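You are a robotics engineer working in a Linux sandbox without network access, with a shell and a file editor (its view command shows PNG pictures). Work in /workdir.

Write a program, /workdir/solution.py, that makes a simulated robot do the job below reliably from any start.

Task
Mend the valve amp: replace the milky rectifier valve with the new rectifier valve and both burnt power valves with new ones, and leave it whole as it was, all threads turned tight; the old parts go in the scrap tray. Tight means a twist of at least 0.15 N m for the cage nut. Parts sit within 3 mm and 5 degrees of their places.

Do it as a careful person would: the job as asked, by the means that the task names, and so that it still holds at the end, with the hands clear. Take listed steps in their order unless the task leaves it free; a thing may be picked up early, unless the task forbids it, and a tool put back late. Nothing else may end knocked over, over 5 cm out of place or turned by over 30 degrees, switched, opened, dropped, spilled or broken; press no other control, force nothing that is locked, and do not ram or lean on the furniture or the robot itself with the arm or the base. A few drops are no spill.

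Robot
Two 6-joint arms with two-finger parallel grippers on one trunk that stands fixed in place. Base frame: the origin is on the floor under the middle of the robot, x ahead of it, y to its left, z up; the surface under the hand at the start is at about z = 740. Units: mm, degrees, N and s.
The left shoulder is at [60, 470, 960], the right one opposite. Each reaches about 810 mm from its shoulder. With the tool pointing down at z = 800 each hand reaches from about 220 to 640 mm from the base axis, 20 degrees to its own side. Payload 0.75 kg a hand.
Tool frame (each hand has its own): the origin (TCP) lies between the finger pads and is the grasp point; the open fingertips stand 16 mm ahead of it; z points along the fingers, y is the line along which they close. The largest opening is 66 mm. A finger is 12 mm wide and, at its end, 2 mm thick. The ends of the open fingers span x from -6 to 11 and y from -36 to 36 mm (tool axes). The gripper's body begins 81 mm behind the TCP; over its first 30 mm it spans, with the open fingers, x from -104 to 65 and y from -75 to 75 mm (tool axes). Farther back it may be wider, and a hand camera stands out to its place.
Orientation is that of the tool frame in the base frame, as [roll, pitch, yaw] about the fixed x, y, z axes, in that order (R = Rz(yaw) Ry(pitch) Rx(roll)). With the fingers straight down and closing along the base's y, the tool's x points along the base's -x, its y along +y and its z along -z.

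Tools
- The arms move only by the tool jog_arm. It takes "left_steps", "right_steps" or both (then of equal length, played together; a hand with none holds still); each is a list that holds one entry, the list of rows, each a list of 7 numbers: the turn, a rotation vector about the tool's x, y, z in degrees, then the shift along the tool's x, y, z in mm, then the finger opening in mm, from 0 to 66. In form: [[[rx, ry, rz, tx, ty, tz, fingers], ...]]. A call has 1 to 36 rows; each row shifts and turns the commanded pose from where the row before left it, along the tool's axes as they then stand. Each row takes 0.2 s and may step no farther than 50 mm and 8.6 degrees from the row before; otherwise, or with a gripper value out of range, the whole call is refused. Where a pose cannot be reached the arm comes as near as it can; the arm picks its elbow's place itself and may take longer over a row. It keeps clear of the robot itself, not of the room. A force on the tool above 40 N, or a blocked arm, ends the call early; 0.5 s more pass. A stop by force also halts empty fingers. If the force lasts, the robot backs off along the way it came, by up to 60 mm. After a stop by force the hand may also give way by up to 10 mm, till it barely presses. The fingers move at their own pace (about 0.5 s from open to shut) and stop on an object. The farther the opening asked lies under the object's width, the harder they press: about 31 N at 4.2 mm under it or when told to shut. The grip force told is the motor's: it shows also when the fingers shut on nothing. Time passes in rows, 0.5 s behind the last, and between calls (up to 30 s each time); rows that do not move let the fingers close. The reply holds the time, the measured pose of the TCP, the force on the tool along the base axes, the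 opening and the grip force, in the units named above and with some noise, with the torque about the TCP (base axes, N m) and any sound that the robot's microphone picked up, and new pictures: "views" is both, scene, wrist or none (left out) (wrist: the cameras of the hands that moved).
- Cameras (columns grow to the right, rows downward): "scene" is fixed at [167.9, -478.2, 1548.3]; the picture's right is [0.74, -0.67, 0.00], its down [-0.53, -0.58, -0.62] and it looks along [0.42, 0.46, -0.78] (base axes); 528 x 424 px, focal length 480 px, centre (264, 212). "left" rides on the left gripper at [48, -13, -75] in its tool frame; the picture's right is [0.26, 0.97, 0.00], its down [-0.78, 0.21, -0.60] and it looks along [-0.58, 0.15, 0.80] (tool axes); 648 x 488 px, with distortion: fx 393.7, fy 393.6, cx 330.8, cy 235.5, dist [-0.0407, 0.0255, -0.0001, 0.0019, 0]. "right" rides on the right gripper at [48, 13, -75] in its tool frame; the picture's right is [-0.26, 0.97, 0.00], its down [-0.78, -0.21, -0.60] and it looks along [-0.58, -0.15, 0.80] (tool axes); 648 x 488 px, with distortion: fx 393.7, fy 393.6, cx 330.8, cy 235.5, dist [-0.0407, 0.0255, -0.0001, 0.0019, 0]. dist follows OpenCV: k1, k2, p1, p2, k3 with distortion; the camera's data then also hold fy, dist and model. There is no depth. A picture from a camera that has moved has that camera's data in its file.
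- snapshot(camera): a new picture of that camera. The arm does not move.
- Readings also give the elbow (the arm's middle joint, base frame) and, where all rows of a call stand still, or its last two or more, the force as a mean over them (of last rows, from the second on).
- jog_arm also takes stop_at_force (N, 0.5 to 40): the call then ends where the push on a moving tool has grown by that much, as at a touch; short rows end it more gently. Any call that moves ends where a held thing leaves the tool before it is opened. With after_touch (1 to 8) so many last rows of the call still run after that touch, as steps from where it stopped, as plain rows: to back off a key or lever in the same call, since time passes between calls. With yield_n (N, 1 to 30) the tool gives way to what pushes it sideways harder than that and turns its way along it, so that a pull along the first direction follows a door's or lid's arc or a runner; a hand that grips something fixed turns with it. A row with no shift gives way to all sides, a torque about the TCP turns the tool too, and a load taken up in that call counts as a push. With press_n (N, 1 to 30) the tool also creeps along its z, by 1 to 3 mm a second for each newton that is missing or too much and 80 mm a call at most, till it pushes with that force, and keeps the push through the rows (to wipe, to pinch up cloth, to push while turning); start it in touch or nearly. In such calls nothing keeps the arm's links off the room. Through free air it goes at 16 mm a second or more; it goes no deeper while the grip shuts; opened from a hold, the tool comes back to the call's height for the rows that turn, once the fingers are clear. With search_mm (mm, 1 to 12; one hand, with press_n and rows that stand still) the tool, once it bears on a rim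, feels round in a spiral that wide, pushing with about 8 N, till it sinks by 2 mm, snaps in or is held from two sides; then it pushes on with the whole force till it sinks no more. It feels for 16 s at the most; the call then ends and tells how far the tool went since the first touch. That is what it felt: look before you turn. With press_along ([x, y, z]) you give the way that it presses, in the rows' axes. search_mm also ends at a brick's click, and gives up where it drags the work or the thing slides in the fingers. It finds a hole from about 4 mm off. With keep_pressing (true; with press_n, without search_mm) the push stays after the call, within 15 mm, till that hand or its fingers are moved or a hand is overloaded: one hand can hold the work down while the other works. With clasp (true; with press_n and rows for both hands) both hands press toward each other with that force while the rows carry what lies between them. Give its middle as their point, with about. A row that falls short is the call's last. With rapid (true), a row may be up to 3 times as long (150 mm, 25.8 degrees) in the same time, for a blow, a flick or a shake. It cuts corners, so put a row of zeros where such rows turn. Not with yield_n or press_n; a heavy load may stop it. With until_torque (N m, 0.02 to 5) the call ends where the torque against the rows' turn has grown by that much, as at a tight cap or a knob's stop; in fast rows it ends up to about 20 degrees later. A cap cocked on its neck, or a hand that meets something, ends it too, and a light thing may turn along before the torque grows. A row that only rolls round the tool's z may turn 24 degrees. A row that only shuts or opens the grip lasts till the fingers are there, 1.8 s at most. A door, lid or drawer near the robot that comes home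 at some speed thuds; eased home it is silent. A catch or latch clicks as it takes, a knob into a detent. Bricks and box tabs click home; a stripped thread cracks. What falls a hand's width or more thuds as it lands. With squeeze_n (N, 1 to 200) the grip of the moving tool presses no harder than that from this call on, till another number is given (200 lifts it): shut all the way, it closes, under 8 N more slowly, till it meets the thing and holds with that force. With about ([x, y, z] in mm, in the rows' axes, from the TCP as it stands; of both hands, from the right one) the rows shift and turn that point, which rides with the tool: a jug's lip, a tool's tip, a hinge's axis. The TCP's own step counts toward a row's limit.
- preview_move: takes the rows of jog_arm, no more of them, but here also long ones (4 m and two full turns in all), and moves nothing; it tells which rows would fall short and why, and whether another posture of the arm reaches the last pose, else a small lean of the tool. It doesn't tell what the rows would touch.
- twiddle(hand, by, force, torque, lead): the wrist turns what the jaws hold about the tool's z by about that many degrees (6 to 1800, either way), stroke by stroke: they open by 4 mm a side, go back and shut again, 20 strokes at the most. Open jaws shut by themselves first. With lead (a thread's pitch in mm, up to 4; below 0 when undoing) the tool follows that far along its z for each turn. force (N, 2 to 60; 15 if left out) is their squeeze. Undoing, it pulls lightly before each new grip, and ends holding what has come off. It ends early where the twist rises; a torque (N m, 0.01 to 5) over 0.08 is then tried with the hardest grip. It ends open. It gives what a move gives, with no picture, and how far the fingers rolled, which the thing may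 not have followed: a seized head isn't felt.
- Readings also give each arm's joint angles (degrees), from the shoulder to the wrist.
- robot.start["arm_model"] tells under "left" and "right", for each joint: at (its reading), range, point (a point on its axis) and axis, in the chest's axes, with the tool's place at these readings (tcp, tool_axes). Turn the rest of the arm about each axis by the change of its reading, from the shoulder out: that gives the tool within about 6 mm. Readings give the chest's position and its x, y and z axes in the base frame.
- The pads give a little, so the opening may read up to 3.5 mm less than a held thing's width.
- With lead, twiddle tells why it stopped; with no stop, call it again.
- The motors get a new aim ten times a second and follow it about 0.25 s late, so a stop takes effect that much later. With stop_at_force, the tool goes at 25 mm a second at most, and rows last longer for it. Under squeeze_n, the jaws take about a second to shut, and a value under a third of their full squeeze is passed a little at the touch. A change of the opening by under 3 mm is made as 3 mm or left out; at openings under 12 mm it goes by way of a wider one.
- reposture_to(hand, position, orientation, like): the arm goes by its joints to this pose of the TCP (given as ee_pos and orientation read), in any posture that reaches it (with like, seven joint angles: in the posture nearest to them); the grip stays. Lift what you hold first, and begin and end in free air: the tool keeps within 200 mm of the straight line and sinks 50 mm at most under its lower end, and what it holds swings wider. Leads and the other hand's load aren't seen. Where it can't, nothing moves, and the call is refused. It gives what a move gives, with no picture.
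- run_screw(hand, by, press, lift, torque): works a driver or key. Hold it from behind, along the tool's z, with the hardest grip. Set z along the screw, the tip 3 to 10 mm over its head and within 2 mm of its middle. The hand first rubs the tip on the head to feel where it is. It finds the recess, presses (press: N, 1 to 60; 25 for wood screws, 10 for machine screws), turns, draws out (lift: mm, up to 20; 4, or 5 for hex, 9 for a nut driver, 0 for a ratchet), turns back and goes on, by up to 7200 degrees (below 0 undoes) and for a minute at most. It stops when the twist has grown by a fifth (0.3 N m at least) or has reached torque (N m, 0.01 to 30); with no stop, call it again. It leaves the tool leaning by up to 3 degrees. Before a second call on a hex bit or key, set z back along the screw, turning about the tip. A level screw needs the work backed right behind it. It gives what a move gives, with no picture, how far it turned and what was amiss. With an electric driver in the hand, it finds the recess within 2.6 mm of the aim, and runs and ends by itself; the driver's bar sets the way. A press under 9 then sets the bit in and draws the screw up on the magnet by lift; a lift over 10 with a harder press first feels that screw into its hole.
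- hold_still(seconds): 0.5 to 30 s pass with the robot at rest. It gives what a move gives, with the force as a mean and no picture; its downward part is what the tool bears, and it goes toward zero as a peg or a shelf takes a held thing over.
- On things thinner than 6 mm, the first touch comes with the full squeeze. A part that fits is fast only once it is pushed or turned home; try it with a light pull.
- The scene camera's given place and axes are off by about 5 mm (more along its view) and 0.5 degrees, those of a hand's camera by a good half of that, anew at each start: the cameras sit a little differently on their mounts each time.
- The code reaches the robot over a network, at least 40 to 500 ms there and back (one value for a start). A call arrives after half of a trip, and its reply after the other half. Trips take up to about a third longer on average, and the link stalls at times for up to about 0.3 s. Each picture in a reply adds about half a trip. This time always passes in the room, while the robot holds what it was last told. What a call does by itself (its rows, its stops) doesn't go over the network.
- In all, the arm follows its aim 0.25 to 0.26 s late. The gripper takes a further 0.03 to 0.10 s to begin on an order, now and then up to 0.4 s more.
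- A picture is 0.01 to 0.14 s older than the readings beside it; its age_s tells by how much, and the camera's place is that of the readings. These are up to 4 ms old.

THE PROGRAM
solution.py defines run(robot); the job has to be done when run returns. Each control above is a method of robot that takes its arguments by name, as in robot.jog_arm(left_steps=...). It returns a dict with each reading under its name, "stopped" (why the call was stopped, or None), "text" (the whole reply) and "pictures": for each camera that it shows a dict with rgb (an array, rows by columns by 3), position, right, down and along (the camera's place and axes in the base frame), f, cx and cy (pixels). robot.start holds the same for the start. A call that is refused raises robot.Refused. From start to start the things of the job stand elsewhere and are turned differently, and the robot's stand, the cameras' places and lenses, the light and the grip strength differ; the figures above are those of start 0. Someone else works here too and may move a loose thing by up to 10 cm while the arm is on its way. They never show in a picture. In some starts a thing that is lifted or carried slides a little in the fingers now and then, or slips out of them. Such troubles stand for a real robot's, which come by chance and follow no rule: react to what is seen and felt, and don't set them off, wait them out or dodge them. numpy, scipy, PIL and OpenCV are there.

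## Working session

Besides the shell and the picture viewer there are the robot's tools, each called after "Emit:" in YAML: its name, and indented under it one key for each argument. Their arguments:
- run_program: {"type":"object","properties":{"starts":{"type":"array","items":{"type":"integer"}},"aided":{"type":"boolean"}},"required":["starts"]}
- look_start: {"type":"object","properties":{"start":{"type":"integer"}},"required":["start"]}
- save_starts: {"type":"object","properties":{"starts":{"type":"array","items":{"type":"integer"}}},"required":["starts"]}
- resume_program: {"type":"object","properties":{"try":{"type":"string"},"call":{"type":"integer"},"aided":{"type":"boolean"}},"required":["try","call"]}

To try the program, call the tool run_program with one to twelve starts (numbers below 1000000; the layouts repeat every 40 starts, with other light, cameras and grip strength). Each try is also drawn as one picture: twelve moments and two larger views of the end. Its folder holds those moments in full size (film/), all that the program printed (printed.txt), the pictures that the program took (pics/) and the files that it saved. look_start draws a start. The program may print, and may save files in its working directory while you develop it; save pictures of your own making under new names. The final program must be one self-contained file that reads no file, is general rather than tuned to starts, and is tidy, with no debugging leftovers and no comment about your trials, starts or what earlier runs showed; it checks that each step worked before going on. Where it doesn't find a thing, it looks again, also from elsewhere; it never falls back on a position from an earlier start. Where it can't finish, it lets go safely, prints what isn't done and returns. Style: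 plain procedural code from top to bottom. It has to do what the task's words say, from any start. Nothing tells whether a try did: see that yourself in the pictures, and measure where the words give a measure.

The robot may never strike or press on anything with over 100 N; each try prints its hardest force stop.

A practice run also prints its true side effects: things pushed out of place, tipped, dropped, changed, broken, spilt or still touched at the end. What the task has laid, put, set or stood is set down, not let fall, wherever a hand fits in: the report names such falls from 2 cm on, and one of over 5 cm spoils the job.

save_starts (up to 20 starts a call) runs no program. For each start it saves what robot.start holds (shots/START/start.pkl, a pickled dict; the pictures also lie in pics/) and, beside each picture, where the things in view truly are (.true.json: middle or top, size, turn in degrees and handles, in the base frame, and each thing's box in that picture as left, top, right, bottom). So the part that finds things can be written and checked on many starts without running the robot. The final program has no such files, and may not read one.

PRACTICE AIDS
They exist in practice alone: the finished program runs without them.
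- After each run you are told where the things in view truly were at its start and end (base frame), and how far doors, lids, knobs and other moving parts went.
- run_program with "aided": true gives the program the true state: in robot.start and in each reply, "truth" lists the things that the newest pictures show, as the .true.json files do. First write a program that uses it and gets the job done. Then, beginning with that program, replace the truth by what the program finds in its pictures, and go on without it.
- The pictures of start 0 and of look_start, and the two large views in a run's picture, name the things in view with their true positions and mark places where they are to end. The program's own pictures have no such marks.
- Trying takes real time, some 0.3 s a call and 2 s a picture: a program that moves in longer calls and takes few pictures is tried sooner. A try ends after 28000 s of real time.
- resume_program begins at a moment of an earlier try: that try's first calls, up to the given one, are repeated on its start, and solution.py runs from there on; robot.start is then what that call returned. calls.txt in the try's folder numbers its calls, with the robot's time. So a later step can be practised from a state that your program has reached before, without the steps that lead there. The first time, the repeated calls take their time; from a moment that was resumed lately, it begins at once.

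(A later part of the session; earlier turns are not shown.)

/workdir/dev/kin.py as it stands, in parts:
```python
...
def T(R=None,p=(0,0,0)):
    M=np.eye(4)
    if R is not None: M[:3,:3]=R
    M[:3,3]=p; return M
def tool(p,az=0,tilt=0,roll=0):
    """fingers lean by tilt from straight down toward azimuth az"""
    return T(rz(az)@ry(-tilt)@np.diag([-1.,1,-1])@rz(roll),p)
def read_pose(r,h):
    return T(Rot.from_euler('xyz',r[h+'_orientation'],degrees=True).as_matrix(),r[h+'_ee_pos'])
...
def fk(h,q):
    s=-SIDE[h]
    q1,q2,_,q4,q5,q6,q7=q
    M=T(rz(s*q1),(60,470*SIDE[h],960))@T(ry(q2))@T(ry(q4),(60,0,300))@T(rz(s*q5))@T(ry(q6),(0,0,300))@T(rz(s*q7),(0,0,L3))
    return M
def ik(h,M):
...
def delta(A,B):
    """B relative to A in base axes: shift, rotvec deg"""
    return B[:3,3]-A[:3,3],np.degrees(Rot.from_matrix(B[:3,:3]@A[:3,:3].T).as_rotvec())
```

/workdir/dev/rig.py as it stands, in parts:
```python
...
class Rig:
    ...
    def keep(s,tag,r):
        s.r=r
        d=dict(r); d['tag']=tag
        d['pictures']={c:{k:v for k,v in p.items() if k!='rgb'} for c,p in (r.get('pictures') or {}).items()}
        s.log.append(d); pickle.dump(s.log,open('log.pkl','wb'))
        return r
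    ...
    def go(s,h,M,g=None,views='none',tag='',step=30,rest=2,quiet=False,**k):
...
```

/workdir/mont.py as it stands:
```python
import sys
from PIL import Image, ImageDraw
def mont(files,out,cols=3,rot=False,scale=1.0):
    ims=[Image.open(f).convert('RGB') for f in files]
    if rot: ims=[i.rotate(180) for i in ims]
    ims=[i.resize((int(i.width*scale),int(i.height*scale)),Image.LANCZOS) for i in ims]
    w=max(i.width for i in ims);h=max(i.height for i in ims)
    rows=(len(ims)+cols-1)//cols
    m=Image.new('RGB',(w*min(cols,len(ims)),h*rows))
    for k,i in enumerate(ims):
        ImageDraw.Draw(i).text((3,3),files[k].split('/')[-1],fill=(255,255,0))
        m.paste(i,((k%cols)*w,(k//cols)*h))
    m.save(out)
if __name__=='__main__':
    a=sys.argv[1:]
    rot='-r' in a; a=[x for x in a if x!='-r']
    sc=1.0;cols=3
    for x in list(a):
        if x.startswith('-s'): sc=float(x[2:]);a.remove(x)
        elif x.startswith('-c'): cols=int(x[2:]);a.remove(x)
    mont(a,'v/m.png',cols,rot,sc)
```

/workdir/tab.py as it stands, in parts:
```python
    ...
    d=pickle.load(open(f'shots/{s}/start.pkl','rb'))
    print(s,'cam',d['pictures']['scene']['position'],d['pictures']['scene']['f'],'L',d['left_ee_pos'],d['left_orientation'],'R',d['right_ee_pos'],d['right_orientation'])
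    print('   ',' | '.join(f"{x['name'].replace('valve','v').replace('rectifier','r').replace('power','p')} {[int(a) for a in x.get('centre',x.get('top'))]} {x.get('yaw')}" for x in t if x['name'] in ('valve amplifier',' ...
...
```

View /workdir/v/m.png

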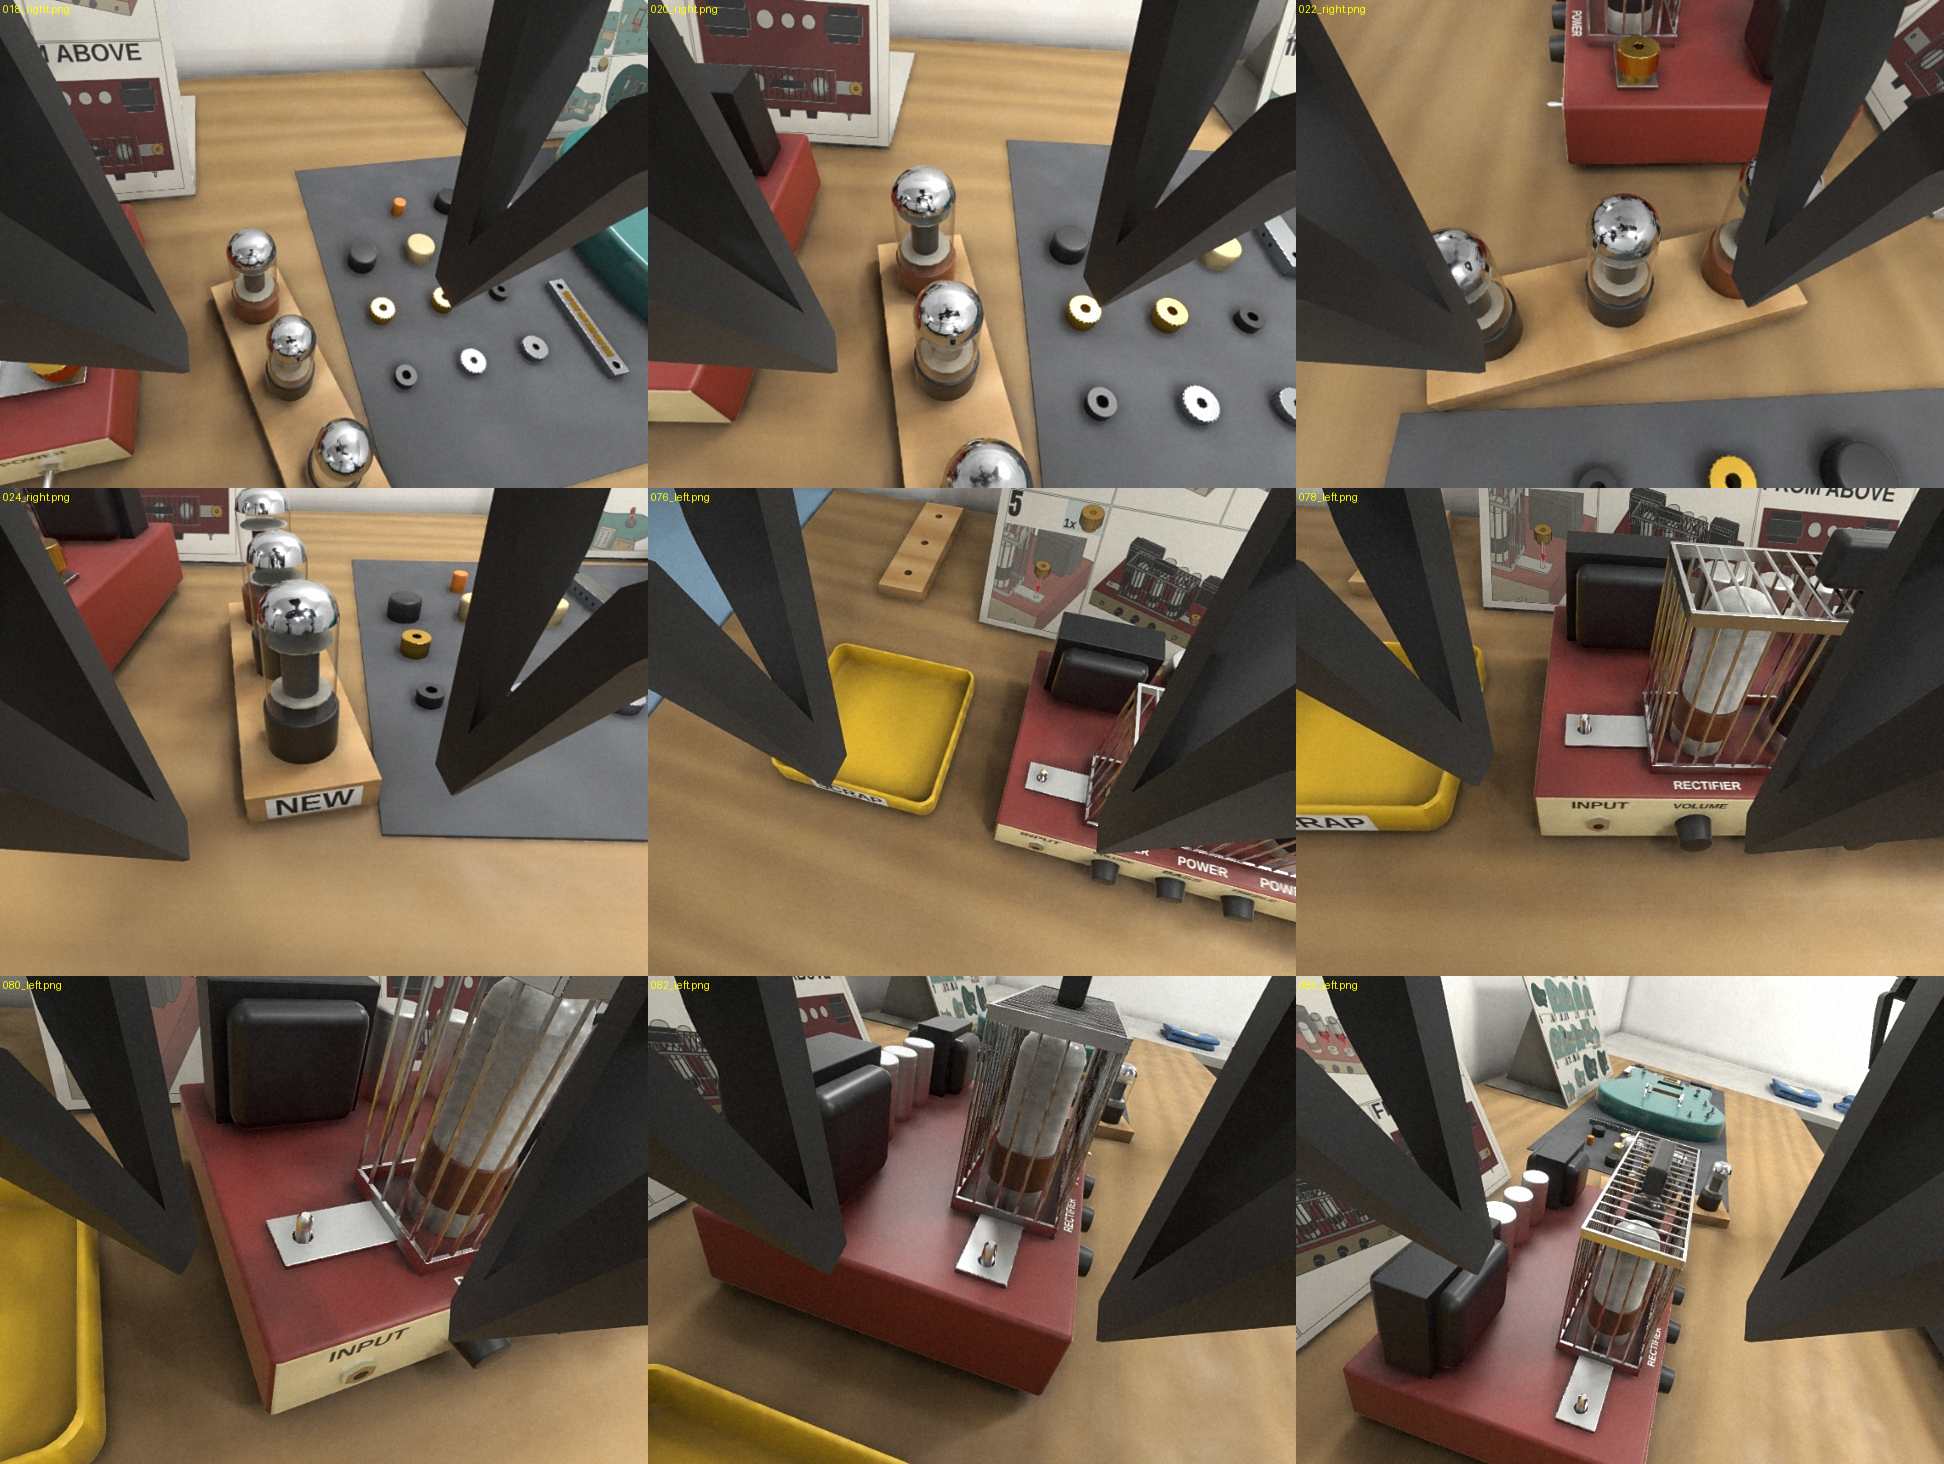

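```bash
cd /workdir; cat > dev/data.py <<'E'
import numpy as np, pickle, glob, json, os, cv2
from kin import *
np.set_printoptions(precision=2,suppress=True,linewidth=200)
def rundir(n): return glob.glob(f'/workdir/runs/{int(n):03d}_*')[0]
def load_pic(path):
    c=json.load(open(path.replace('.png','.json')))
    c={k:(np.array(v) if isinstance(v,list) else v) for k,v in c.items()}
    c['rgb']=cv2.imread(path)[...,::-1].copy(); c['path']=path
    return c
def load_run(n):
    d=rundir(n); log=pickle.load(open(d+'/log.pkl','rb'))
    files={c:sorted(glob.glob(f'{d}/pics/*_{c}.png')) for c in ('left','right','scene')}
    for r in log:
        for c,p in r['pictures'].items():
            p['path']=files[c].pop(0)
    return log
def rgb(p): return cv2.imread(p['path'])[...,::-1].copy()
def campose(c):
    R=np.column_stack([c['right'],c['down'],c['along']]); u,_,v=np.linalg.svd(R)
    return T(u@v,c['position'])
def proj(c,C,P):
    Q=(np.asarray(P,float).reshape(-1,3)-C[:3,3])@C[:3,:3]
    x=Q[:,0]/Q[:,2];y=Q[:,1]/Q[:,2]
    k1,k2,p1,p2,k3=c.get('dist',np.zeros(5)); r2=x*x+y*y; k=1+k1*r2+k2*r2*r2
    xd=x*k+2*p1*x*y+p2*(r2+2*x*x); yd=y*k+p1*(r2+2*y*y)+2*p2*x*y
    return np.stack([c['f']*xd+c['cx'],c.get('fy',c['f'])*yd+c['cy']],1)
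def nudge(M,v,about=None):
    R=Rot.from_rotvec(np.radians(v[3:6])).as_matrix(); a=M[:3,3] if about is None else about
    return T(R@M[:3,:3],a+R@(M[:3,3]-a)+v[:3])
E
cat > dev/ba0.py <<'E'
from data import *
from scipy.optimize import least_squares
log=load_run(5)
pics={os.path.basename(p['path'])[:3]:(p,r,c) for r in log for c,p in r['pictures'].items() if c!='scene'}
# montage coordinates of the rotated pictures
obs={'002':{'TFR':(348,371),'BFR':(344,394),'nut':(305,313),'c2':(140,211),'c3':(185,205),'gBR':(246,217),'gFR':(254,292),'v1':(421,232),'v3':(526,363),'tabR1':(321,335)},
'005':{'TFR':(1235,350),'BFR':(1192,383),'gFL':(738,107),'gBL':(797,42),'nut':(1191,261),'tabR1':(1198,293)},
'009':{'TFR':(354,858),'BFR':(346,891),'nut':(287,763),'gBR':(171,583),'gFR':(168,694),'tabR1':(312,801),'TBR':(288,633)},
'011':{'BFR':(904,948),'TFR':(903,929),'nut':(950,775),'tabR1':(947,836),'tabR2':(987,801),'c3':(995,538),'gFR':(755,538)},
'013':{'BFR':(1508,868),'TFR':(1484,815),'TBR':(1910,728),'nut':(1587,702),'tabR1':(1561,761),'tabR2':(1624,753),'c3':(1759,527),'c2':(1726,505)},
'014':{'TFR':(220,1419),'TBR':(480,1353),'nut':(283,1358),'c1':(370,1129),'c2':(386,1167),'c3':(404,1204),'gFR':(210,1247),'gBR':(326,1228),'gFL':(188,1042),'gBL':(264,1039),'tabR1':(267,1386),'tabR2':(304,1382)},
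'076':{'TFL':(997,823),'BFL':(995,840),'tabL1':(1025,788),'tabL2':(1032,761),'TBL':(1041,652),'gBL':(1139,684)},
'078':{'TFL':(1535,796),'BFL':(1541,835),'tabL1':(1565,744),'tabL2':(1567,714),'gFL':(1688,613),'gBL':(1671,542),'TBL':(1554,608)},
'080':{'TFL':(271,1363),'BFL':(272,1414),'tabL1':(280,1266),'tabL2':(266,1219),'TBL':(180,1085)},
'082':{'TFL':(1075,1333),'BFL':(1041,1395),'TBL':(692,1209),'BBL':(707,1278),'tabL1':(1006,1287),'tabL2':(956,1272),'gFL':(1131,1036),'gBL':(986,1003)},
'083':{'TBL':(1343,1362),'BBL':(1352,1412),'tabL1':(1592,1431),'tabL2':(1555,1419),'c1':(1501,1212),'c2':(1519,1194),'c3':(1536,1177),'gFL':(1688,1258),'gBL':(1580,1231),'gFR':(1701,1148),'gBR':(1635,1134)},
}
P0={'TFR':(457,-200,794),'BFR':(457,-200,744),'TBR':(637,-200,794),'TFL':(457,100,794),'BFL':(457,100,744),'TBL':(637,100,794),'BBL':(637,100,744),'nut':(501,-174,815),'c1':(590,-10,850),'c2':(590,-50,850),'c3':(590,-80,850),'gFL':(472,45,890),'gBL':(530,45,890),'gFR':(472,-145,890),'gBR':(530,-145,890),'v1':(547,-287,830),'v3':(422,-316,822),'tabR1':(490,-185,797),'tabR2':(512,-185,797),'tabL1':(490,85,797),'tabL2':(512,85,797)}
names=list(P0);keys=list(obs)
def res(x):
    P=x[:3*len(names)].reshape(-1,3);V=x[3*len(names):].reshape(-1,6);out=[]
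    for k,v in zip(keys,V):
        p=pics[k][0];C=nudge(campose(p),v)
        uv=np.array([(647-u%648,487-w%488) for u,w in obs[k].values()])
        out.append((proj(p,C,P[[names.index(n) for n in obs[k]]])-uv).ravel())
        out.append(v/np.array([20,20,20,8,8,8]))
    for n,p in zip(names,P):
        w=np.ones(3)*.02
        if n in('nut',): w[:]=3
        if n[0]=='T': w[1:]=3
        if n[:2]=='TB': w[0]=3
        if n[:3]=='tab': w[:]=(1,3,1)
        if n[0]=='v': w[:]=.3
        out.append((p-P0[n])*w)
    return np.concatenate(out)
s=least_squares(res,np.r_[np.ravel([P0[n] for n in names]),np.zeros(6*len(keys))],loss='soft_l1')
print(np.sqrt(np.mean(s.fun**2)))
for n,p in zip(names,s.x[:3*len(names)].reshape(-1,3)): print(n,p)
cams={}
for k,v in zip(keys,s.x[3*len(names):].reshape(-1,6)):
    p,r,h=pics[k];C=campose(p);M=read_pose(r,h);Ct=nudge(C,v);Mt=Ct@np.linalg.inv(C)@M
    cams[k]=Ct
    print(k,h,*delta(M,Mt),'dq',ik(h,Mt)[0]-ik(h,M)[0],ik(h,M)[0].round())
pickle.dump(cams,open('cams0.pkl','wb'))
E
cd dev; python3 ba0.py
```

```text
0.9838641405294352
TFR [ 457.12 -199.25  793.69]
BFR [ 456.31 -198.69  749.11]
TBR [ 636.92 -199.72  793.92]
TFL [456.8   99.69 794.04]
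BFL [457.58  97.34 747.23]
TBL [636.97  99.86 794.06]
BBL [631.3  105.99 758.56]
nut [ 501.02 -174.2   815.39]
c1 [603.42 -17.98 847.37]
c2 [606.13 -56.82 842.59]
c3 [607.05 -93.59 842.44]
gFL [472.01  42.97 897.91]
gBL [529.87  42.1  897.23]
gFR [ 472.3  -137.34  896.41]
gBR [ 532.07 -137.53  895.16]
v1 [ 549.67 -286.8   831.78]
v3 [ 424.57 -317.11  823.49]
tabR1 [ 488.86 -185.18  797.97]
tabR2 [ 512.69 -185.39  796.42]
tabL1 [489.81  85.69 795.94]
tabL2 [512.9   85.1  796.82]
002 right [5.31 2.5  0.47] [-3.68 -2.55  1.59] dq [ 1.66  1.74  0.   -2.69 -4.41  1.7   0.17] [43. 21.  0. 72.  0. 87. 43.]
005 right [ 4.64 16.29 -1.6 ] [-5.52 -3.26 -0.85] dq [  2.86   6.65   0.   -11.62  -5.94   7.51   4.01] [50. 39.  0. 60.  0. 80. 30.]
009 right [ 3.84  2.62 -0.75] [-3.89 -2.32  1.99] dq [ 1.81  1.36  0.   -2.04 -4.7   1.36  1.23] [38. 29.  0. 80.  0. 71. 38.]
011 right [ 0.75  2.28 -0.56] [-3.65 -2.95  1.55] dq [ 2.03  0.14  0.    0.   -5.08 -0.46  2.32] [ 33.  34.   0.  77.   0.  68. -26.]
013 right [-0.74  0.71 -2.48] [-3.63 -1.65  2.3 ] dq [ 1.67  0.24  0.   -0.29 -4.52 -0.02  1.34] [ 25.  34.   0.  82.  11.  61. -69.]
014 right [4.13 0.2  2.23] [-3.62 -2.11  1.51] dq [ 1.39  1.05  0.   -2.13 -4.18  1.2  -0.26] [ 31.  33.   0.  57.   0.  90. -58.]
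076 left [-4.56 17.78  4.32] [-4.39  5.29  1.19] dq [-3.83 -3.47  0.    5.21  6.83 -0.98 -2.61] [47. 30.  0. 58.  0. 92. 47.]
078 left [ 0.49 15.38  3.29] [-3.69  6.13  2.31] dq [-3.83 -1.83  0.    2.3   7.86  0.5  -3.67] [52. 34.  0. 72. -5. 67. 35.]
080 left [ 2.62  8.37 -0.07] [-1.58  5.23  3.46] dq [-2.42  0.88  0.   -1.94  5.34  3.77 -0.98] [45. 39.  0. 74. -2. 54.  6.]
082 left [2.61 8.04 4.02] [-5.49  4.53  1.29] dq [-3.41  0.29  0.   -0.04  7.76  2.17 -4.31] [ 32.  41.   0.  69.  14.  63. -63.]
083 left [-0.16  8.99  5.13] [-4.49  4.56  0.75] dq [-2.99  0.01  0.    0.28  6.36  2.22 -2.03] [ 32.  37.   0.  57.  17.  79. -60.]
```

```bash
cd /workdir; cat >> dev/kin.py <<'E'
def jac(h,q):
    M=fk(h,q);J=[]
    for j in (0,1,3,4,5,6):
        p=np.array(q,float);p[j]+=.01
        a,b=delta(M,fk(h,p));J.append(np.r_[a/1000,np.radians(b)]/np.radians(.01))
    return np.array(J).T
E
cat > solution.py <<'E'
import sys; sys.path.insert(0,'/workdir/dev')
from rig import *
def run(robot):
    g=Rig(robot); out=[]
    g.go('left',tool([300,300,1060]),quiet=True)
    R='right'
    for M0 in (tool([501,-50,980],44,28),tool([450,-300,900],20,0)):
        g.go(R,M0,quiet=True)
        q0=ik(R,M0)[0]
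        for k in [0,1,2,1,.5,0,-.5,-1,-1.5,-2,-1.5,-1,-.5,0,.5,1,1.5,2,-2,2,0]:
            q=q0+k*np.array([.6,1.2,0,-1,1,1,1.])
            r=g.go(R,fk(R,q),quiet=True,rest=4)
            qm=ik(R,read_pose(r,R))[0]
            tau=jac(R,qm).T@np.r_[r[R+'_mean force'],r[R+'_wrist_torque']]
            np.set_printoptions(precision=2)
            print(k,np.delete(qm-q0,2),np.delete(q-qm,2),tau)
E
```

```text
(no output)
```

Emit:
run_program:
  starts: [0]

```text
start 0: the program ran to its end; ended at 90 s after 45 calls; force stops 0; side effects: none; picture: runs/006_start0/film.png
truly, at the start (base frame, mm): valve cage middle [501.0, -50.0, 854.0], turned -90.0 degrees; new rectifier valve middle [547.0, -287.0, 789.0], turned -77.0 degrees; new power valve middle [484.0, -302.0, 785.0], turned -77.0 degrees; new power valve middle [422.0, -316.0, 785.0], turned -77.0 degrees; cage nut middle [501.0, -174.0, 806.0], turned -90.0 degrees; milky rectifier valve middle [501.0, 7.0, 841.0], turned -90.0 degrees; burnt power valve middle [501.0, -50.0, 837.0], turned -90.0 degrees; burnt power valve middle [501.0, -107.0, 837.0], turned -90.0 degrees; scrap tray top [537.0, 230.0, 744.0], turned -90.0 degrees; valve holder middle [484.0, -302.0, 748.0], turned -77.0 degrees; valve amplifier middle [540.0, -50.0, 800.0], turned -90.0 degrees
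truly, at the end (base frame, mm): valve cage middle [501.0, -50.0, 854.0], turned -90.0 degrees; new rectifier valve middle [547.0, -287.0, 789.0], turned -77.0 degrees; new power valve middle [484.0, -302.0, 785.0], turned -77.0 degrees; new power valve middle [422.0, -316.0, 785.0], turned -77.0 degrees; milky rectifier valve middle [501.0, 7.0, 841.0], turned -90.0 degrees; burnt power valve middle [501.0, -50.0, 837.0], turned -90.0 degrees; burnt power valve middle [501.0, -107.0, 837.0], turned -90.0 degrees; scrap tray top [537.0, 230.0, 744.0], turned -90.0 degrees; valve holder middle [484.0, -302.0, 748.0], turned -77.0 degrees; tailpiece spacer middle [472.0, -385.0, 746.0], turned -90.0 degrees; thumb nut middle [527.0, -385.0, 748.0], turned -90.0 degrees; thumbwheel middle [472.0, -440.0, 746.0], turned -90.0 degrees; tone knob middle [582.0, -385.0, 750.0], turned -90.0 degrees; thumb nut middle [527.0, -440.0, 748.0], turned -90.0 degrees; volume knob middle [582.0, -440.0, 750.0], turned -90.0 degrees; thumbwheel middle [472.0, -495.0, 746.0], turned -90.0 degrees
09 -0.28] [ 0.03 -0.26 -1.48  0.07 -1.13  0.05]
0 [ 0.07  1.88 -0.64  0.74 -0.08 -0.44] [-0.07 -1.88  0.64 -0.74  0.08  0.44] [ 0.1   0.15 -1.23  0.07 -0.94  0.04]
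1 [ 0.53  1.8  -0.92  1.05  0.94  0.9 ] [ 0.07 -0.6  -0.08 -0.05  0.06  0.1 ] [ 0.05  0.48  0.65 -0.03  0.17 -0.02]
2 [ 0.94  2.01 -2.05  2.5   2.03  1.28] [ 0.26  0.39  0.05 -0.5  -0.03  0.72] [-0.12  0.06  0.98 -0.05  0.62  0.03]
1 [ 0.62  2.02 -1.72  1.6   1.58  0.89] [-0.02 -0.82  0.72 -0.6  -0.58  0.11] [ 0.05 -0.18 -0.82  0.08 -0.44  0.02]
0.5 [ 0.41  1.96 -0.77  1.02  0.55  0.39] [-0.11 -1.36  0.27 -0.52 -0.05  0.11] [ 0.    0.03 -1.17  0.04 -0.81  0.04]
0 [ 0.05  1.6  -0.29  0.75  0.05 -0.36] [-0.05 -1.6   0.29 -0.75 -0.05  0.36] [ 0.06  0.07 -1.3   0.06 -0.89  0.01]
-0.5 [-0.31  1.23  0.02  0.38 -0.26 -1.07] [ 0.01 -1.83  0.48 -0.88 -0.24  0.57] [-0.02 -0.03 -1.42  0.01 -0.95  0.02]
-1 [-0.53  0.49  0.65 -0.32 -0.83 -1.1 ] [-0.07 -1.69  0.35 -0.68 -0.17  0.1 ] [-0.04  0.   -1.31  0.01 -0.84  0.01]
-1.5 [-1.02 -0.26  1.34 -0.79 -1.46 -1.97] [ 0.12 -1.54  0.16 -0.71 -0.04  0.47] [-0.05  0.1  -1.26 -0.   -0.84 -0.  ]
-2 [-1.22 -0.8   1.75 -1.13 -2.03 -2.52] [ 0.02 -1.6   0.25 -0.87  0.03  0.52] [ 0.06  0.06 -1.34  0.03 -0.84 -0.01]
-1.5 [-1.07 -0.83  1.54 -1.02 -1.38 -1.92] [ 0.17 -0.97 -0.04 -0.48 -0.12  0.42] [-0.04  0.67  0.67 -0.07  0.09 -0.03]
-1 [-0.65 -0.85  1.25 -0.36 -1.08 -1.39] [ 0.05 -0.35 -0.25 -0.64  0.08  0.39] [0.03 0.52 1.04 0.03 0.42 0.05]
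-0.5 [-0.54 -0.84  0.74  0.07 -0.7  -0.97] [ 0.24  0.24 -0.24 -0.57  0.2   0.47] [-0.13  0.4   1.26 -0.13  0.61 -0.04]
0 [-0.1  -0.35  0.06  0.42 -0.04 -0.17] [ 0.1   0.35 -0.06 -0.42  0.04  0.17] [-0.13  0.23  1.26 -0.08  0.68  0.01]
0.5 [ 0.05  0.15 -0.33  1.    0.32 -0.16] [ 0.25  0.45 -0.17 -0.5   0.18  0.66] [-0.05  0.19  1.09 -0.07  0.62 -0.03]
1 [ 0.42  0.86 -0.93  1.4   1.08  0.56] [ 0.18  0.34 -0.07 -0.4  -0.08  0.44] [ 0.07  0.24  1.29 -0.03  0.72 -0.01]
1.5 [ 0.59  1.3  -1.21  2.11  1.35  0.95] [ 0.31  0.5  -0.29 -0.61  0.15  0.55] [-0.12  0.29  1.28 -0.12  0.71 -0.  ]
2 [ 0.96  2.12 -1.99  2.44  2.16  1.72] [ 0.24  0.28 -0.01 -0.44 -0.16  0.28] [-0.08  0.3   1.27 -0.06  0.7   0.02]
-2 [-1.32 -0.98  1.89 -1.35 -1.9  -2.41] [ 0.12 -1.42  0.11 -0.65 -0.1   0.41] [ 0.17  0.14 -1.26  0.05 -0.88 -0.03]
2 [ 1.05  1.52 -1.28  2.4   1.66  1.52] [ 0.15  0.88 -0.72 -0.4   0.34  0.48] [ 0.06  0.34  1.3  -0.05  0.69 -0.04]
0 [ 0.13  1.56 -0.48  0.87  0.37 -0.33] [-0.13 -1.56  0.48 -0.87 -0.37  0.33] [ 0.   -0.03 -1.21  0.   -0.75  0.02]
```

```bash
cd /workdir; cat runs/006*/printed.txt
```

```text
0 [-0.04 -0.52  0.22  0.14  0.41 -0.1 ] [ 0.04  0.52 -0.22 -0.14 -0.41  0.1 ] [ 0.09  0.04  0.94 -0.01  0.85  0.  ]
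1 [ 0.31  0.7  -0.79  1.05  1.27  0.81] [ 0.29  0.5  -0.21 -0.05 -0.27  0.19] [ 0.02  0.64  1.72 -0.05  1.19 -0.03]
2 [ 0.88  1.83 -1.55  2.28  2.04  1.37] [ 0.32  0.57 -0.45 -0.28 -0.04  0.63] [-0.    0.61  1.61 -0.06  1.11 -0.03]
1 [ 0.76  1.86 -1.51  1.02  1.62  1.34] [-0.16 -0.66  0.51 -0.02 -0.62 -0.34] [ 0.17 -0.53 -0.8   0.11 -0.45  0.04]
0.5 [ 0.43  1.78 -0.85  0.79  0.77  0.43] [-0.13 -1.18  0.35 -0.29 -0.27  0.07] [ 0.13 -0.54 -1.25  0.05 -0.83  0.  ]
0 [ 0.17  1.82 -0.2   0.32  0.18  0.07] [-0.17 -1.82  0.2  -0.32 -0.18 -0.07] [ 0.2   0.1  -1.05  0.1  -0.88  0.03]
-0.5 [-0.23  1.39  0.29 -0.14 -0.28 -0.32] [-0.07 -1.99  0.21 -0.36 -0.22 -0.18] [-0.07  0.14 -1.13  0.02 -1.02  0.  ]
-1 [-0.56  0.73  0.71 -0.83 -0.67 -1.13] [-0.04 -1.93  0.29 -0.17 -0.33  0.13] [-0.06 -0.14 -1.66 -0.02 -1.29  0.02]
-1.5 [-0.77  0.4   0.87 -1.25 -0.82 -1.34] [-0.13 -2.2   0.63 -0.25 -0.68 -0.16] [ 0.03  0.02 -1.39  0.04 -1.16  0.02]
-2 [-1.09 -0.28  1.52 -2.01 -1.67 -1.71] [-0.11 -2.12  0.48  0.01 -0.33 -0.29] [-0.06 -0.09 -1.42  0.02 -1.14  0.03]
-1.5 [-1.05 -0.37  1.53 -1.38 -1.23 -1.59] [ 0.15 -1.43 -0.03 -0.12 -0.27  0.09] [ 0.13  0.94  0.66  0.01  0.14 -0.03]
-1 [-0.69 -0.37  1.39 -1.02 -1.17 -1.21] [ 0.09 -0.83 -0.39  0.02  0.17  0.21] [-0.05  0.55  0.37 -0.06  0.06 -0.03]
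-0.5 [-0.24 -0.36  0.24 -0.82  0.01 -0.13] [-0.06 -0.24  0.26  0.32 -0.51 -0.37] [0.01 0.57 1.11 0.05 0.72 0.01]
0 [-0.12 -0.29 -0.16  0.13  0.46 -0.08] [ 0.12  0.29  0.16 -0.13 -0.46  0.08] [-0.16  0.14  0.8  -0.07  0.64 -0.02]
0.5 [ 0.13  0.22 -0.51  0.46  0.79  0.15] [ 0.17  0.38  0.01  0.04 -0.29  0.35] [-0.16  0.61  1.68 -0.11  1.17 -0.03]
1 [ 0.46  0.91 -1.18  1.07  1.37  0.58] [ 0.14  0.29  0.18 -0.07 -0.37  0.42] [-0.15  0.6   1.6  -0.11  1.12 -0.01]
1.5 [ 0.8   1.46 -1.37  1.36  1.56  1.56] [ 0.1   0.34 -0.13  0.14 -0.06 -0.06] [-0.03  0.45  1.25 -0.04  0.88  0.01]
2 [ 0.97  1.96 -1.79  2.24  2.04  1.65] [ 0.23  0.44 -0.21 -0.24 -0.04  0.35] [ 0.13  0.77  1.73 -0.02  1.17 -0.03]
-2 [-0.97 -0.54  1.99 -1.97 -1.77 -1.62] [-0.23 -1.86  0.01 -0.03 -0.23 -0.38] [ 0.08 -0.01 -1.49  0.01 -1.18  0.02]
2 [ 1.23  2.14 -2.31  1.76  2.38  2.14] [-0.03  0.26  0.31  0.24 -0.38 -0.14] [-0.04  0.46  1.59 -0.06  1.18 -0.  ]
0 [ 0.04  2.28 -1.37  0.22  1.09  0.28] [-0.04 -2.28  1.37 -0.22 -1.09 -0.28] [ 0.03 -0.26 -1.48  0.07 -1.13  0.05]
0 [ 0.07  1.88 -0.64  0.74 -0.08 -0.44] [-0.07 -1.88  0.64 -0.74  0.08  0.44] [ 0.1   0.15 -1.23  0.07 -0.94  0.04]
1 [ 0.53  1.8  -0.92  1.05  0.94  0.9 ] [ 0.07 -0.6  -0.08 -0.05  0.06  0.1 ] [ 0.05  0.48  0.65 -0.03  0.17 -0.02]
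2 [ 0.94  2.01 -2.05  2.5   2.03  1.28] [ 0.26  0.39  0.05 -0.5  -0.03  0.72] [-0.12  0.06  0.98 -0.05  0.62  0.03]
1 [ 0.62  2.02 -1.72  1.6   1.58  0.89] [-0.02 -0.82  0.72 -0.6  -0.58  0.11] [ 0.05 -0.18 -0.82  0.08 -0.44  0.02]
0.5 [ 0.41  1.96 -0.77  1.02  0.55  0.39] [-0.11 -1.36  0.27 -0.52 -0.05  0.11] [ 0.    0.03 -1.17  0.04 -0.81  0.04]
0 [ 0.05  1.6  -0.29  0.75  0.05 -0.36] [-0.05 -1.6   0.29 -0.75 -0.05  0.36] [ 0.06  0.07 -1.3   0.06 -0.89  0.01]
-0.5 [-0.31  1.23  0.02  0.38 -0.26 -1.07] [ 0.01 -1.83  0.48 -0.88 -0.24  0.57] [-0.02 -0.03 -1.42  0.01 -0.95  0.02]
-1 [-0.53  0.49  0.65 -0.32 -0.83 -1.1 ] [-0.07 -1.69  0.35 -0.68 -0.17  0.1 ] [-0.04  0.   -1.31  0.01 -0.84  0.01]
-1.5 [-1.02 -0.26  1.34 -0.79 -1.46 -1.97] [ 0.12 -1.54  0.16 -0.71 -0.04  0.47] [-0.05  0.1  -1.26 -0.   -0.84 -0.  ]
-2 [-1.22 -0.8   1.75 -1.13 -2.03 -2.52] [ 0.02 -1.6   0.25 -0.87  0.03  0.52] [ 0.06  0.06 -1.34  0.03 -0.84 -0.01]
-1.5 [-1.07 -0.83  1.54 -1.02 -1.38 -1.92] [ 0.17 -0.97 -0.04 -0.48 -0.12  0.42] [-0.04  0.67  0.67 -0.07  0.09 -0.03]
-1 [-0.65 -0.85  1.25 -0.36 -1.08 -1.39] [ 0.05 -0.35 -0.25 -0.64  0.08  0.39] [0.03 0.52 1.04 0.03 0.42 0.05]
-0.5 [-0.54 -0.84  0.74  0.07 -0.7  -0.97] [ 0.24  0.24 -0.24 -0.57  0.2   0.47] [-0.13  0.4   1.26 -0.13  0.61 -0.04]
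0 [-0.1  -0.35  0.06  0.42 -0.04 -0.17] [ 0.1   0.35 -0.06 -0.42  0.04  0.17] [-0.13  0.23  1.26 -0.08  0.68  0.01]
0.5 [ 0.05  0.15 -0.33  1.    0.32 -0.16] [ 0.25  0.45 -0.17 -0.5   0.18  0.66] [-0.05  0.19  1.09 -0.07  0.62 -0.03]
1 [ 0.42  0.86 -0.93  1.4   1.08  0.56] [ 0.18  0.34 -0.07 -0.4  -0.08  0.44] [ 0.07  0.24  1.29 -0.03  0.72 -0.01]
1.5 [ 0.59  1.3  -1.21  2.11  1.35  0.95] [ 0.31  0.5  -0.29 -0.61  0.15  0.55] [-0.12  0.29  1.28 -0.12  0.71 -0.  ]
2 [ 0.96  2.12 -1.99  2.44  2.16  1.72] [ 0.24  0.28 -0.01 -0.44 -0.16  0.28] [-0.08  0.3   1.27 -0.06  0.7   0.02]
-2 [-1.32 -0.98  1.89 -1.35 -1.9  -2.41] [ 0.12 -1.42  0.11 -0.65 -0.1   0.41] [ 0.17  0.14 -1.26  0.05 -0.88 -0.03]
2 [ 1.05  1.52 -1.28  2.4   1.66  1.52] [ 0.15  0.88 -0.72 -0.4   0.34  0.48] [ 0.06  0.34  1.3  -0.05  0.69 -0.04]
0 [ 0.13  1.56 -0.48  0.87  0.37 -0.33] [-0.13 -1.56  0.48 -0.87 -0.37  0.33] [ 0.   -0.03 -1.21  0.   -0.75  0.02]
```

```bash
cd /workdir
python3 -c "
import cv2,numpy as np
for h in ('right','left'):
    a=np.array([cv2.imread(f'shots/{s}/pics/000_{h}.png') for s in range(40)]).astype(float)
    cv2.imwrite(f'v/mean_{h}.png',np.clip((a.mean(0)/255)**.6*255,0,255).astype('uint8'))
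im=cv2.imread('runs/005_start0/pics/024_right.png');cv2.imwrite('v/g1.png',((im/255)**.45*255).astype('uint8'))
im=cv2.imread('runs/005_start0/pics/087_left.png');cv2.imwrite('v/g2.png',((im/255)**.45*255).astype('uint8'))
"; python3 mont.py -c2 v/mean_right.png v/mean_left.png v/g1.png v/g2.png
```

```text
(no output)
```

View /workdir/v/m.png

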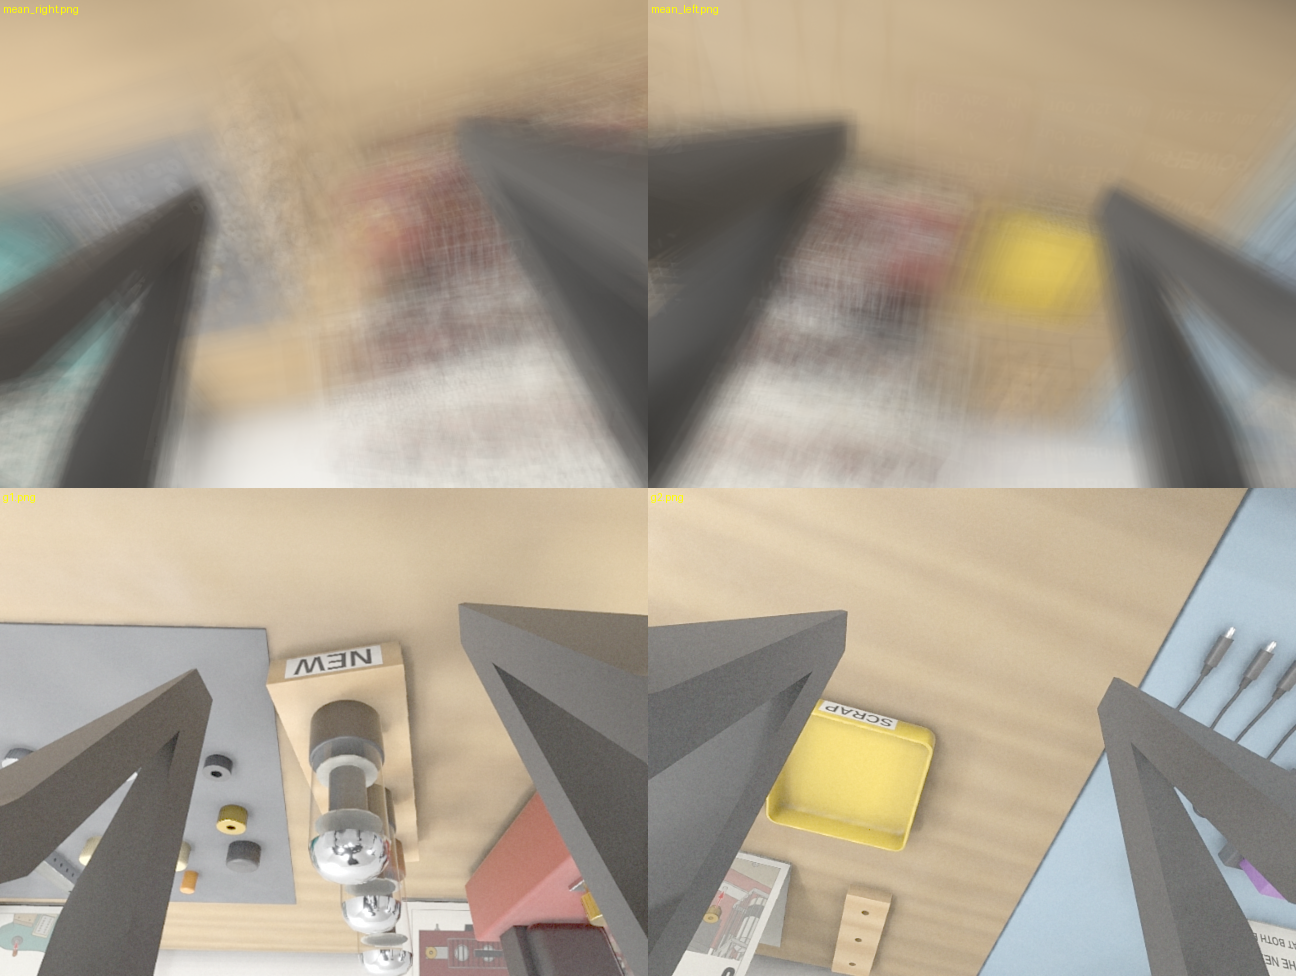

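```bash
cd /workdir; cat > solution.py <<'E'
import sys; sys.path.insert(0,'/workdir/dev')
from rig import *
def run(robot):
    g=Rig(robot)
    for h,M in (('left',tool([330,200,830],-20,-15)),('right',tool([330,-120,830],60,-15))):
        g.go(h,M)
        for gap in (66,50,35,24,12,0):
            g.go(h,M,g=gap,rest=5,views='wrist')
        g.go(h,M,g=66)
E
```

```text
(no output)
```

Emit:
run_program:
  starts: [1]

```text
start 1: the program ran to its end; ended at 34 s after 16 calls; force stops 0; side effects: none; picture: runs/007_start1/film.png
truly, at the start (base frame, mm): valve cage middle [501.0, -50.0, 854.0], turned -90.0 degrees; new rectifier valve middle [526.0, -300.0, 789.0], turned -92.0 degrees; new power valve middle [462.0, -297.0, 785.0], turned -92.0 degrees; new power valve middle [398.0, -295.0, 785.0], turned -92.0 degrees; cage nut middle [501.0, -174.0, 806.0], turned -90.0 degrees; milky rectifier valve middle [501.0, 7.0, 841.0], turned -90.0 degrees; burnt power valve middle [501.0, -50.0, 837.0], turned -90.0 degrees; burnt power valve middle [501.0, -107.0, 837.0], turned -90.0 degrees; scrap tray top [537.0, 230.0, 744.0], turned -90.0 degrees; valve holder middle [462.0, -297.0, 748.0], turned -92.0 degrees; tailpiece spacer middle [472.0, -385.0, 746.0], turned -90.0 degrees; valve amplifier middle [540.0, -50.0, 800.0], turned -90.0 degrees; thumb nut middle [527.0, -385.0, 748.0], turned -90.0 degrees; thumbwheel middle [472.0, -440.0, 746.0], turned -90.0 degrees; tone knob middle [582.0, -385.0, 750.0], turned -90.0 degrees; thumbwheel middle [472.0, -495.0, 746.0], turned -90.0 degrees
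truly, at the end (base frame, mm): valve cage middle [501.0, -50.0, 854.0], turned -90.0 degrees; new rectifier valve middle [526.0, -300.0, 789.0], turned -92.0 degrees; new power valve middle [462.0, -297.0, 785.0], turned -92.0 degrees; new power valve middle [398.0, -295.0, 785.0], turned -92.0 degrees; cage nut middle [501.0, -174.0, 806.0], turned -90.0 degrees; milky rectifier valve middle [501.0, 7.0, 841.0], turned -90.0 degrees; burnt power valve middle [501.0, -50.0, 837.0], turned -90.0 degrees; burnt power valve middle [501.0, -107.0, 837.0], turned -90.0 degrees; scrap tray middle [537.0, 230.0, 755.0], turned -90.0 degrees; valve holder middle [462.0, -297.0, 748.0], turned -92.0 degrees; valve amplifier middle [540.0, -50.0, 800.0], turned -90.0 degrees; thumb nut middle [527.0, -385.0, 748.0], turned -90.0 degrees; tone knob middle [582.0, -385.0, 750.0], turned -90.0 degrees; power plug middle [310.0, 590.0, 746.0], turned 80.0 degrees; power lead middle [409.0, 610.0, 743.0]; power plug middle [310.0, 630.0, 746.0], turned -60.0 degrees
1  l [330. 200. 830.] err [ 1.2 -3.4  6.8] [-0.8 -0.4  0.1] F [0.98, -0.91, 1.74] gap 66.1 0.0 q [42.2, 26.0, 0.0, 99.3, 6.4, 68.0, 19.0] 
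2  l [330. 200. 830.] err [ 0.9 -3.   6.3] [-0.6 -0.3  0. ] F [0.81, -0.91, 1.55] gap 66.1 0.1 q [42.2, 26.0, 0.0, 99.4, 6.4, 68.0, 19.0] 
3  l [330. 200. 830.] err [ 0.7 -3.   5.6] [-0.8 -0.3 -0. ] F [1.07, -0.94, 1.53] gap 50.1 0.0 q [42.1, 26.0, 0.0, 99.5, 6.4, 67.8, 18.8] 
4  l [330. 200. 830.] err [ 0.5 -2.3  5.2] [-0.6 -0.3 -0.2] F [0.47, -0.46, 1.45] gap 35.0 0.2 q [42.1, 26.1, 0.0, 99.6, 6.3, 67.8, 18.8] 
5  l [330. 200. 830.] err [ 0.2 -2.4  4.9] [-0.7 -0.3 -0.2] F [-0.13, -0.11, 0.95] gap 24.1 0.1 q [42.1, 26.1, 0.0, 99.6, 6.4, 67.8, 18.7] 
6  l [330. 200. 830.] err [ 0.4 -2.   4.7] [-0.6 -0.3 -0.3] F [-1.02, 0.96, 0.72] gap 12.0 0.1 q [42.1, 26.1, 0.0, 99.6, 6.3, 67.8, 18.7] 
7  l [330. 200. 830.] err [ 0.2 -1.9  4.4] [-0.6 -0.2 -0.3] F [-0.33, 0.18, 0.82] gap 0.0 22.4 q [42.1, 26.1, 0.0, 99.7, 6.3, 67.7, 18.6] 
8  l [330. 200. 830.] err [-0.1 -2.1  4.2] [-0.7 -0.2 -0. ] F [-0.59, 0.54, 0.62] gap 66.1 0.0 q [42.1, 26.2, 0.0, 99.7, 6.5, 67.7, 18.8] 
9  r [ 330. -120.  830.] err [ 0.6 -2.   2.4] [-0.3 -0.1 -0.2] F [-2.72, -3.65, 0.6] gap 66.1 0.0 q [53.0, 36.8, 0.0, 81.0, -2.0, 77.4, -6.0] 
10  r [ 330. -120.  830.] err [ 0.9 -1.5  2.5] [-0.2 -0.1 -0.2] F [-2.63, -3.6, 0.92] gap 66.1 0.0 q [53.0, 36.8, 0.0, 80.9, -2.0, 77.4, -6.0] 
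11  r [ 330. -120.  830.] err [ 1.2 -0.7  2.4] [-0.3 -0.3 -0.1] F [-2.92, -4.26, 0.68] gap 50.1 0.0 q [53.1, 36.9, 0.0, 80.7, -2.2, 77.3, -6.0] 
12  r [ 330. -120.  830.] err [1.1 0.  2.3] [-0.1 -0.3 -0.1] F [-2.79, -3.78, 0.61] gap 35.0 0.1 q [53.1, 37.0, 0.0, 80.6, -2.0, 77.4, -6.1] 
13  r [ 330. -120.  830.] err [1.5 0.  2.2] [-0.1 -0.4 -0.1] F [-0.97, -1.27, 0.6] gap 24.1 0.2 q [53.1, 37.0, 0.0, 80.6, -2.1, 77.3, -6.0] 
14  r [ 330. -120.  830.] err [1.2 0.5 2.1] [-0.  -0.2 -0.1] F [-1.26, -1.87, 0.7] gap 12.0 0.1 q [53.1, 37.0, 0.0, 80.5, -2.0, 77.3, -6.0] 
15  r [ 330. -120.  830.] err [1.5 0.5 1.9] [-0.1 -0.3 -0.2] F [-0.8, -1.1, 0.95] gap 0.0 23.2 q [53.1, 37.0, 0.0, 80.5, -2.1, 77.2, -6.0] 
16  r [ 330. -120.  830.] err [1.8 0.8 1.4] [ 0.1 -0.5  0. ] F [-0.11, -0.1, 0.74] gap 66.1 0.0 q [53.2, 37.1, 0.0, 80.5, -2.2, 77.0, -6.0]
```

```bash
cd /workdir; python3 -c "
import cv2,glob
fs=sorted(glob.glob('runs/007*/pics/*_right.png'))[1:]
for i,f in enumerate(fs):
    im=cv2.imread(f);cv2.imwrite(f'v/g{i}.png',((im/255)**.5*255).astype('uint8'))
print(fs)
"; python3 mont.py -c3 v/g[0-5].png
```

```text
['runs/007_start1/pics/013_right.png', 'runs/007_start1/pics/014_right.png', 'runs/007_start1/pics/015_right.png', 'runs/007_start1/pics/017_right.png', 'runs/007_start1/pics/018_right.png', 'runs/007_start1/pics/019_right.png']
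```

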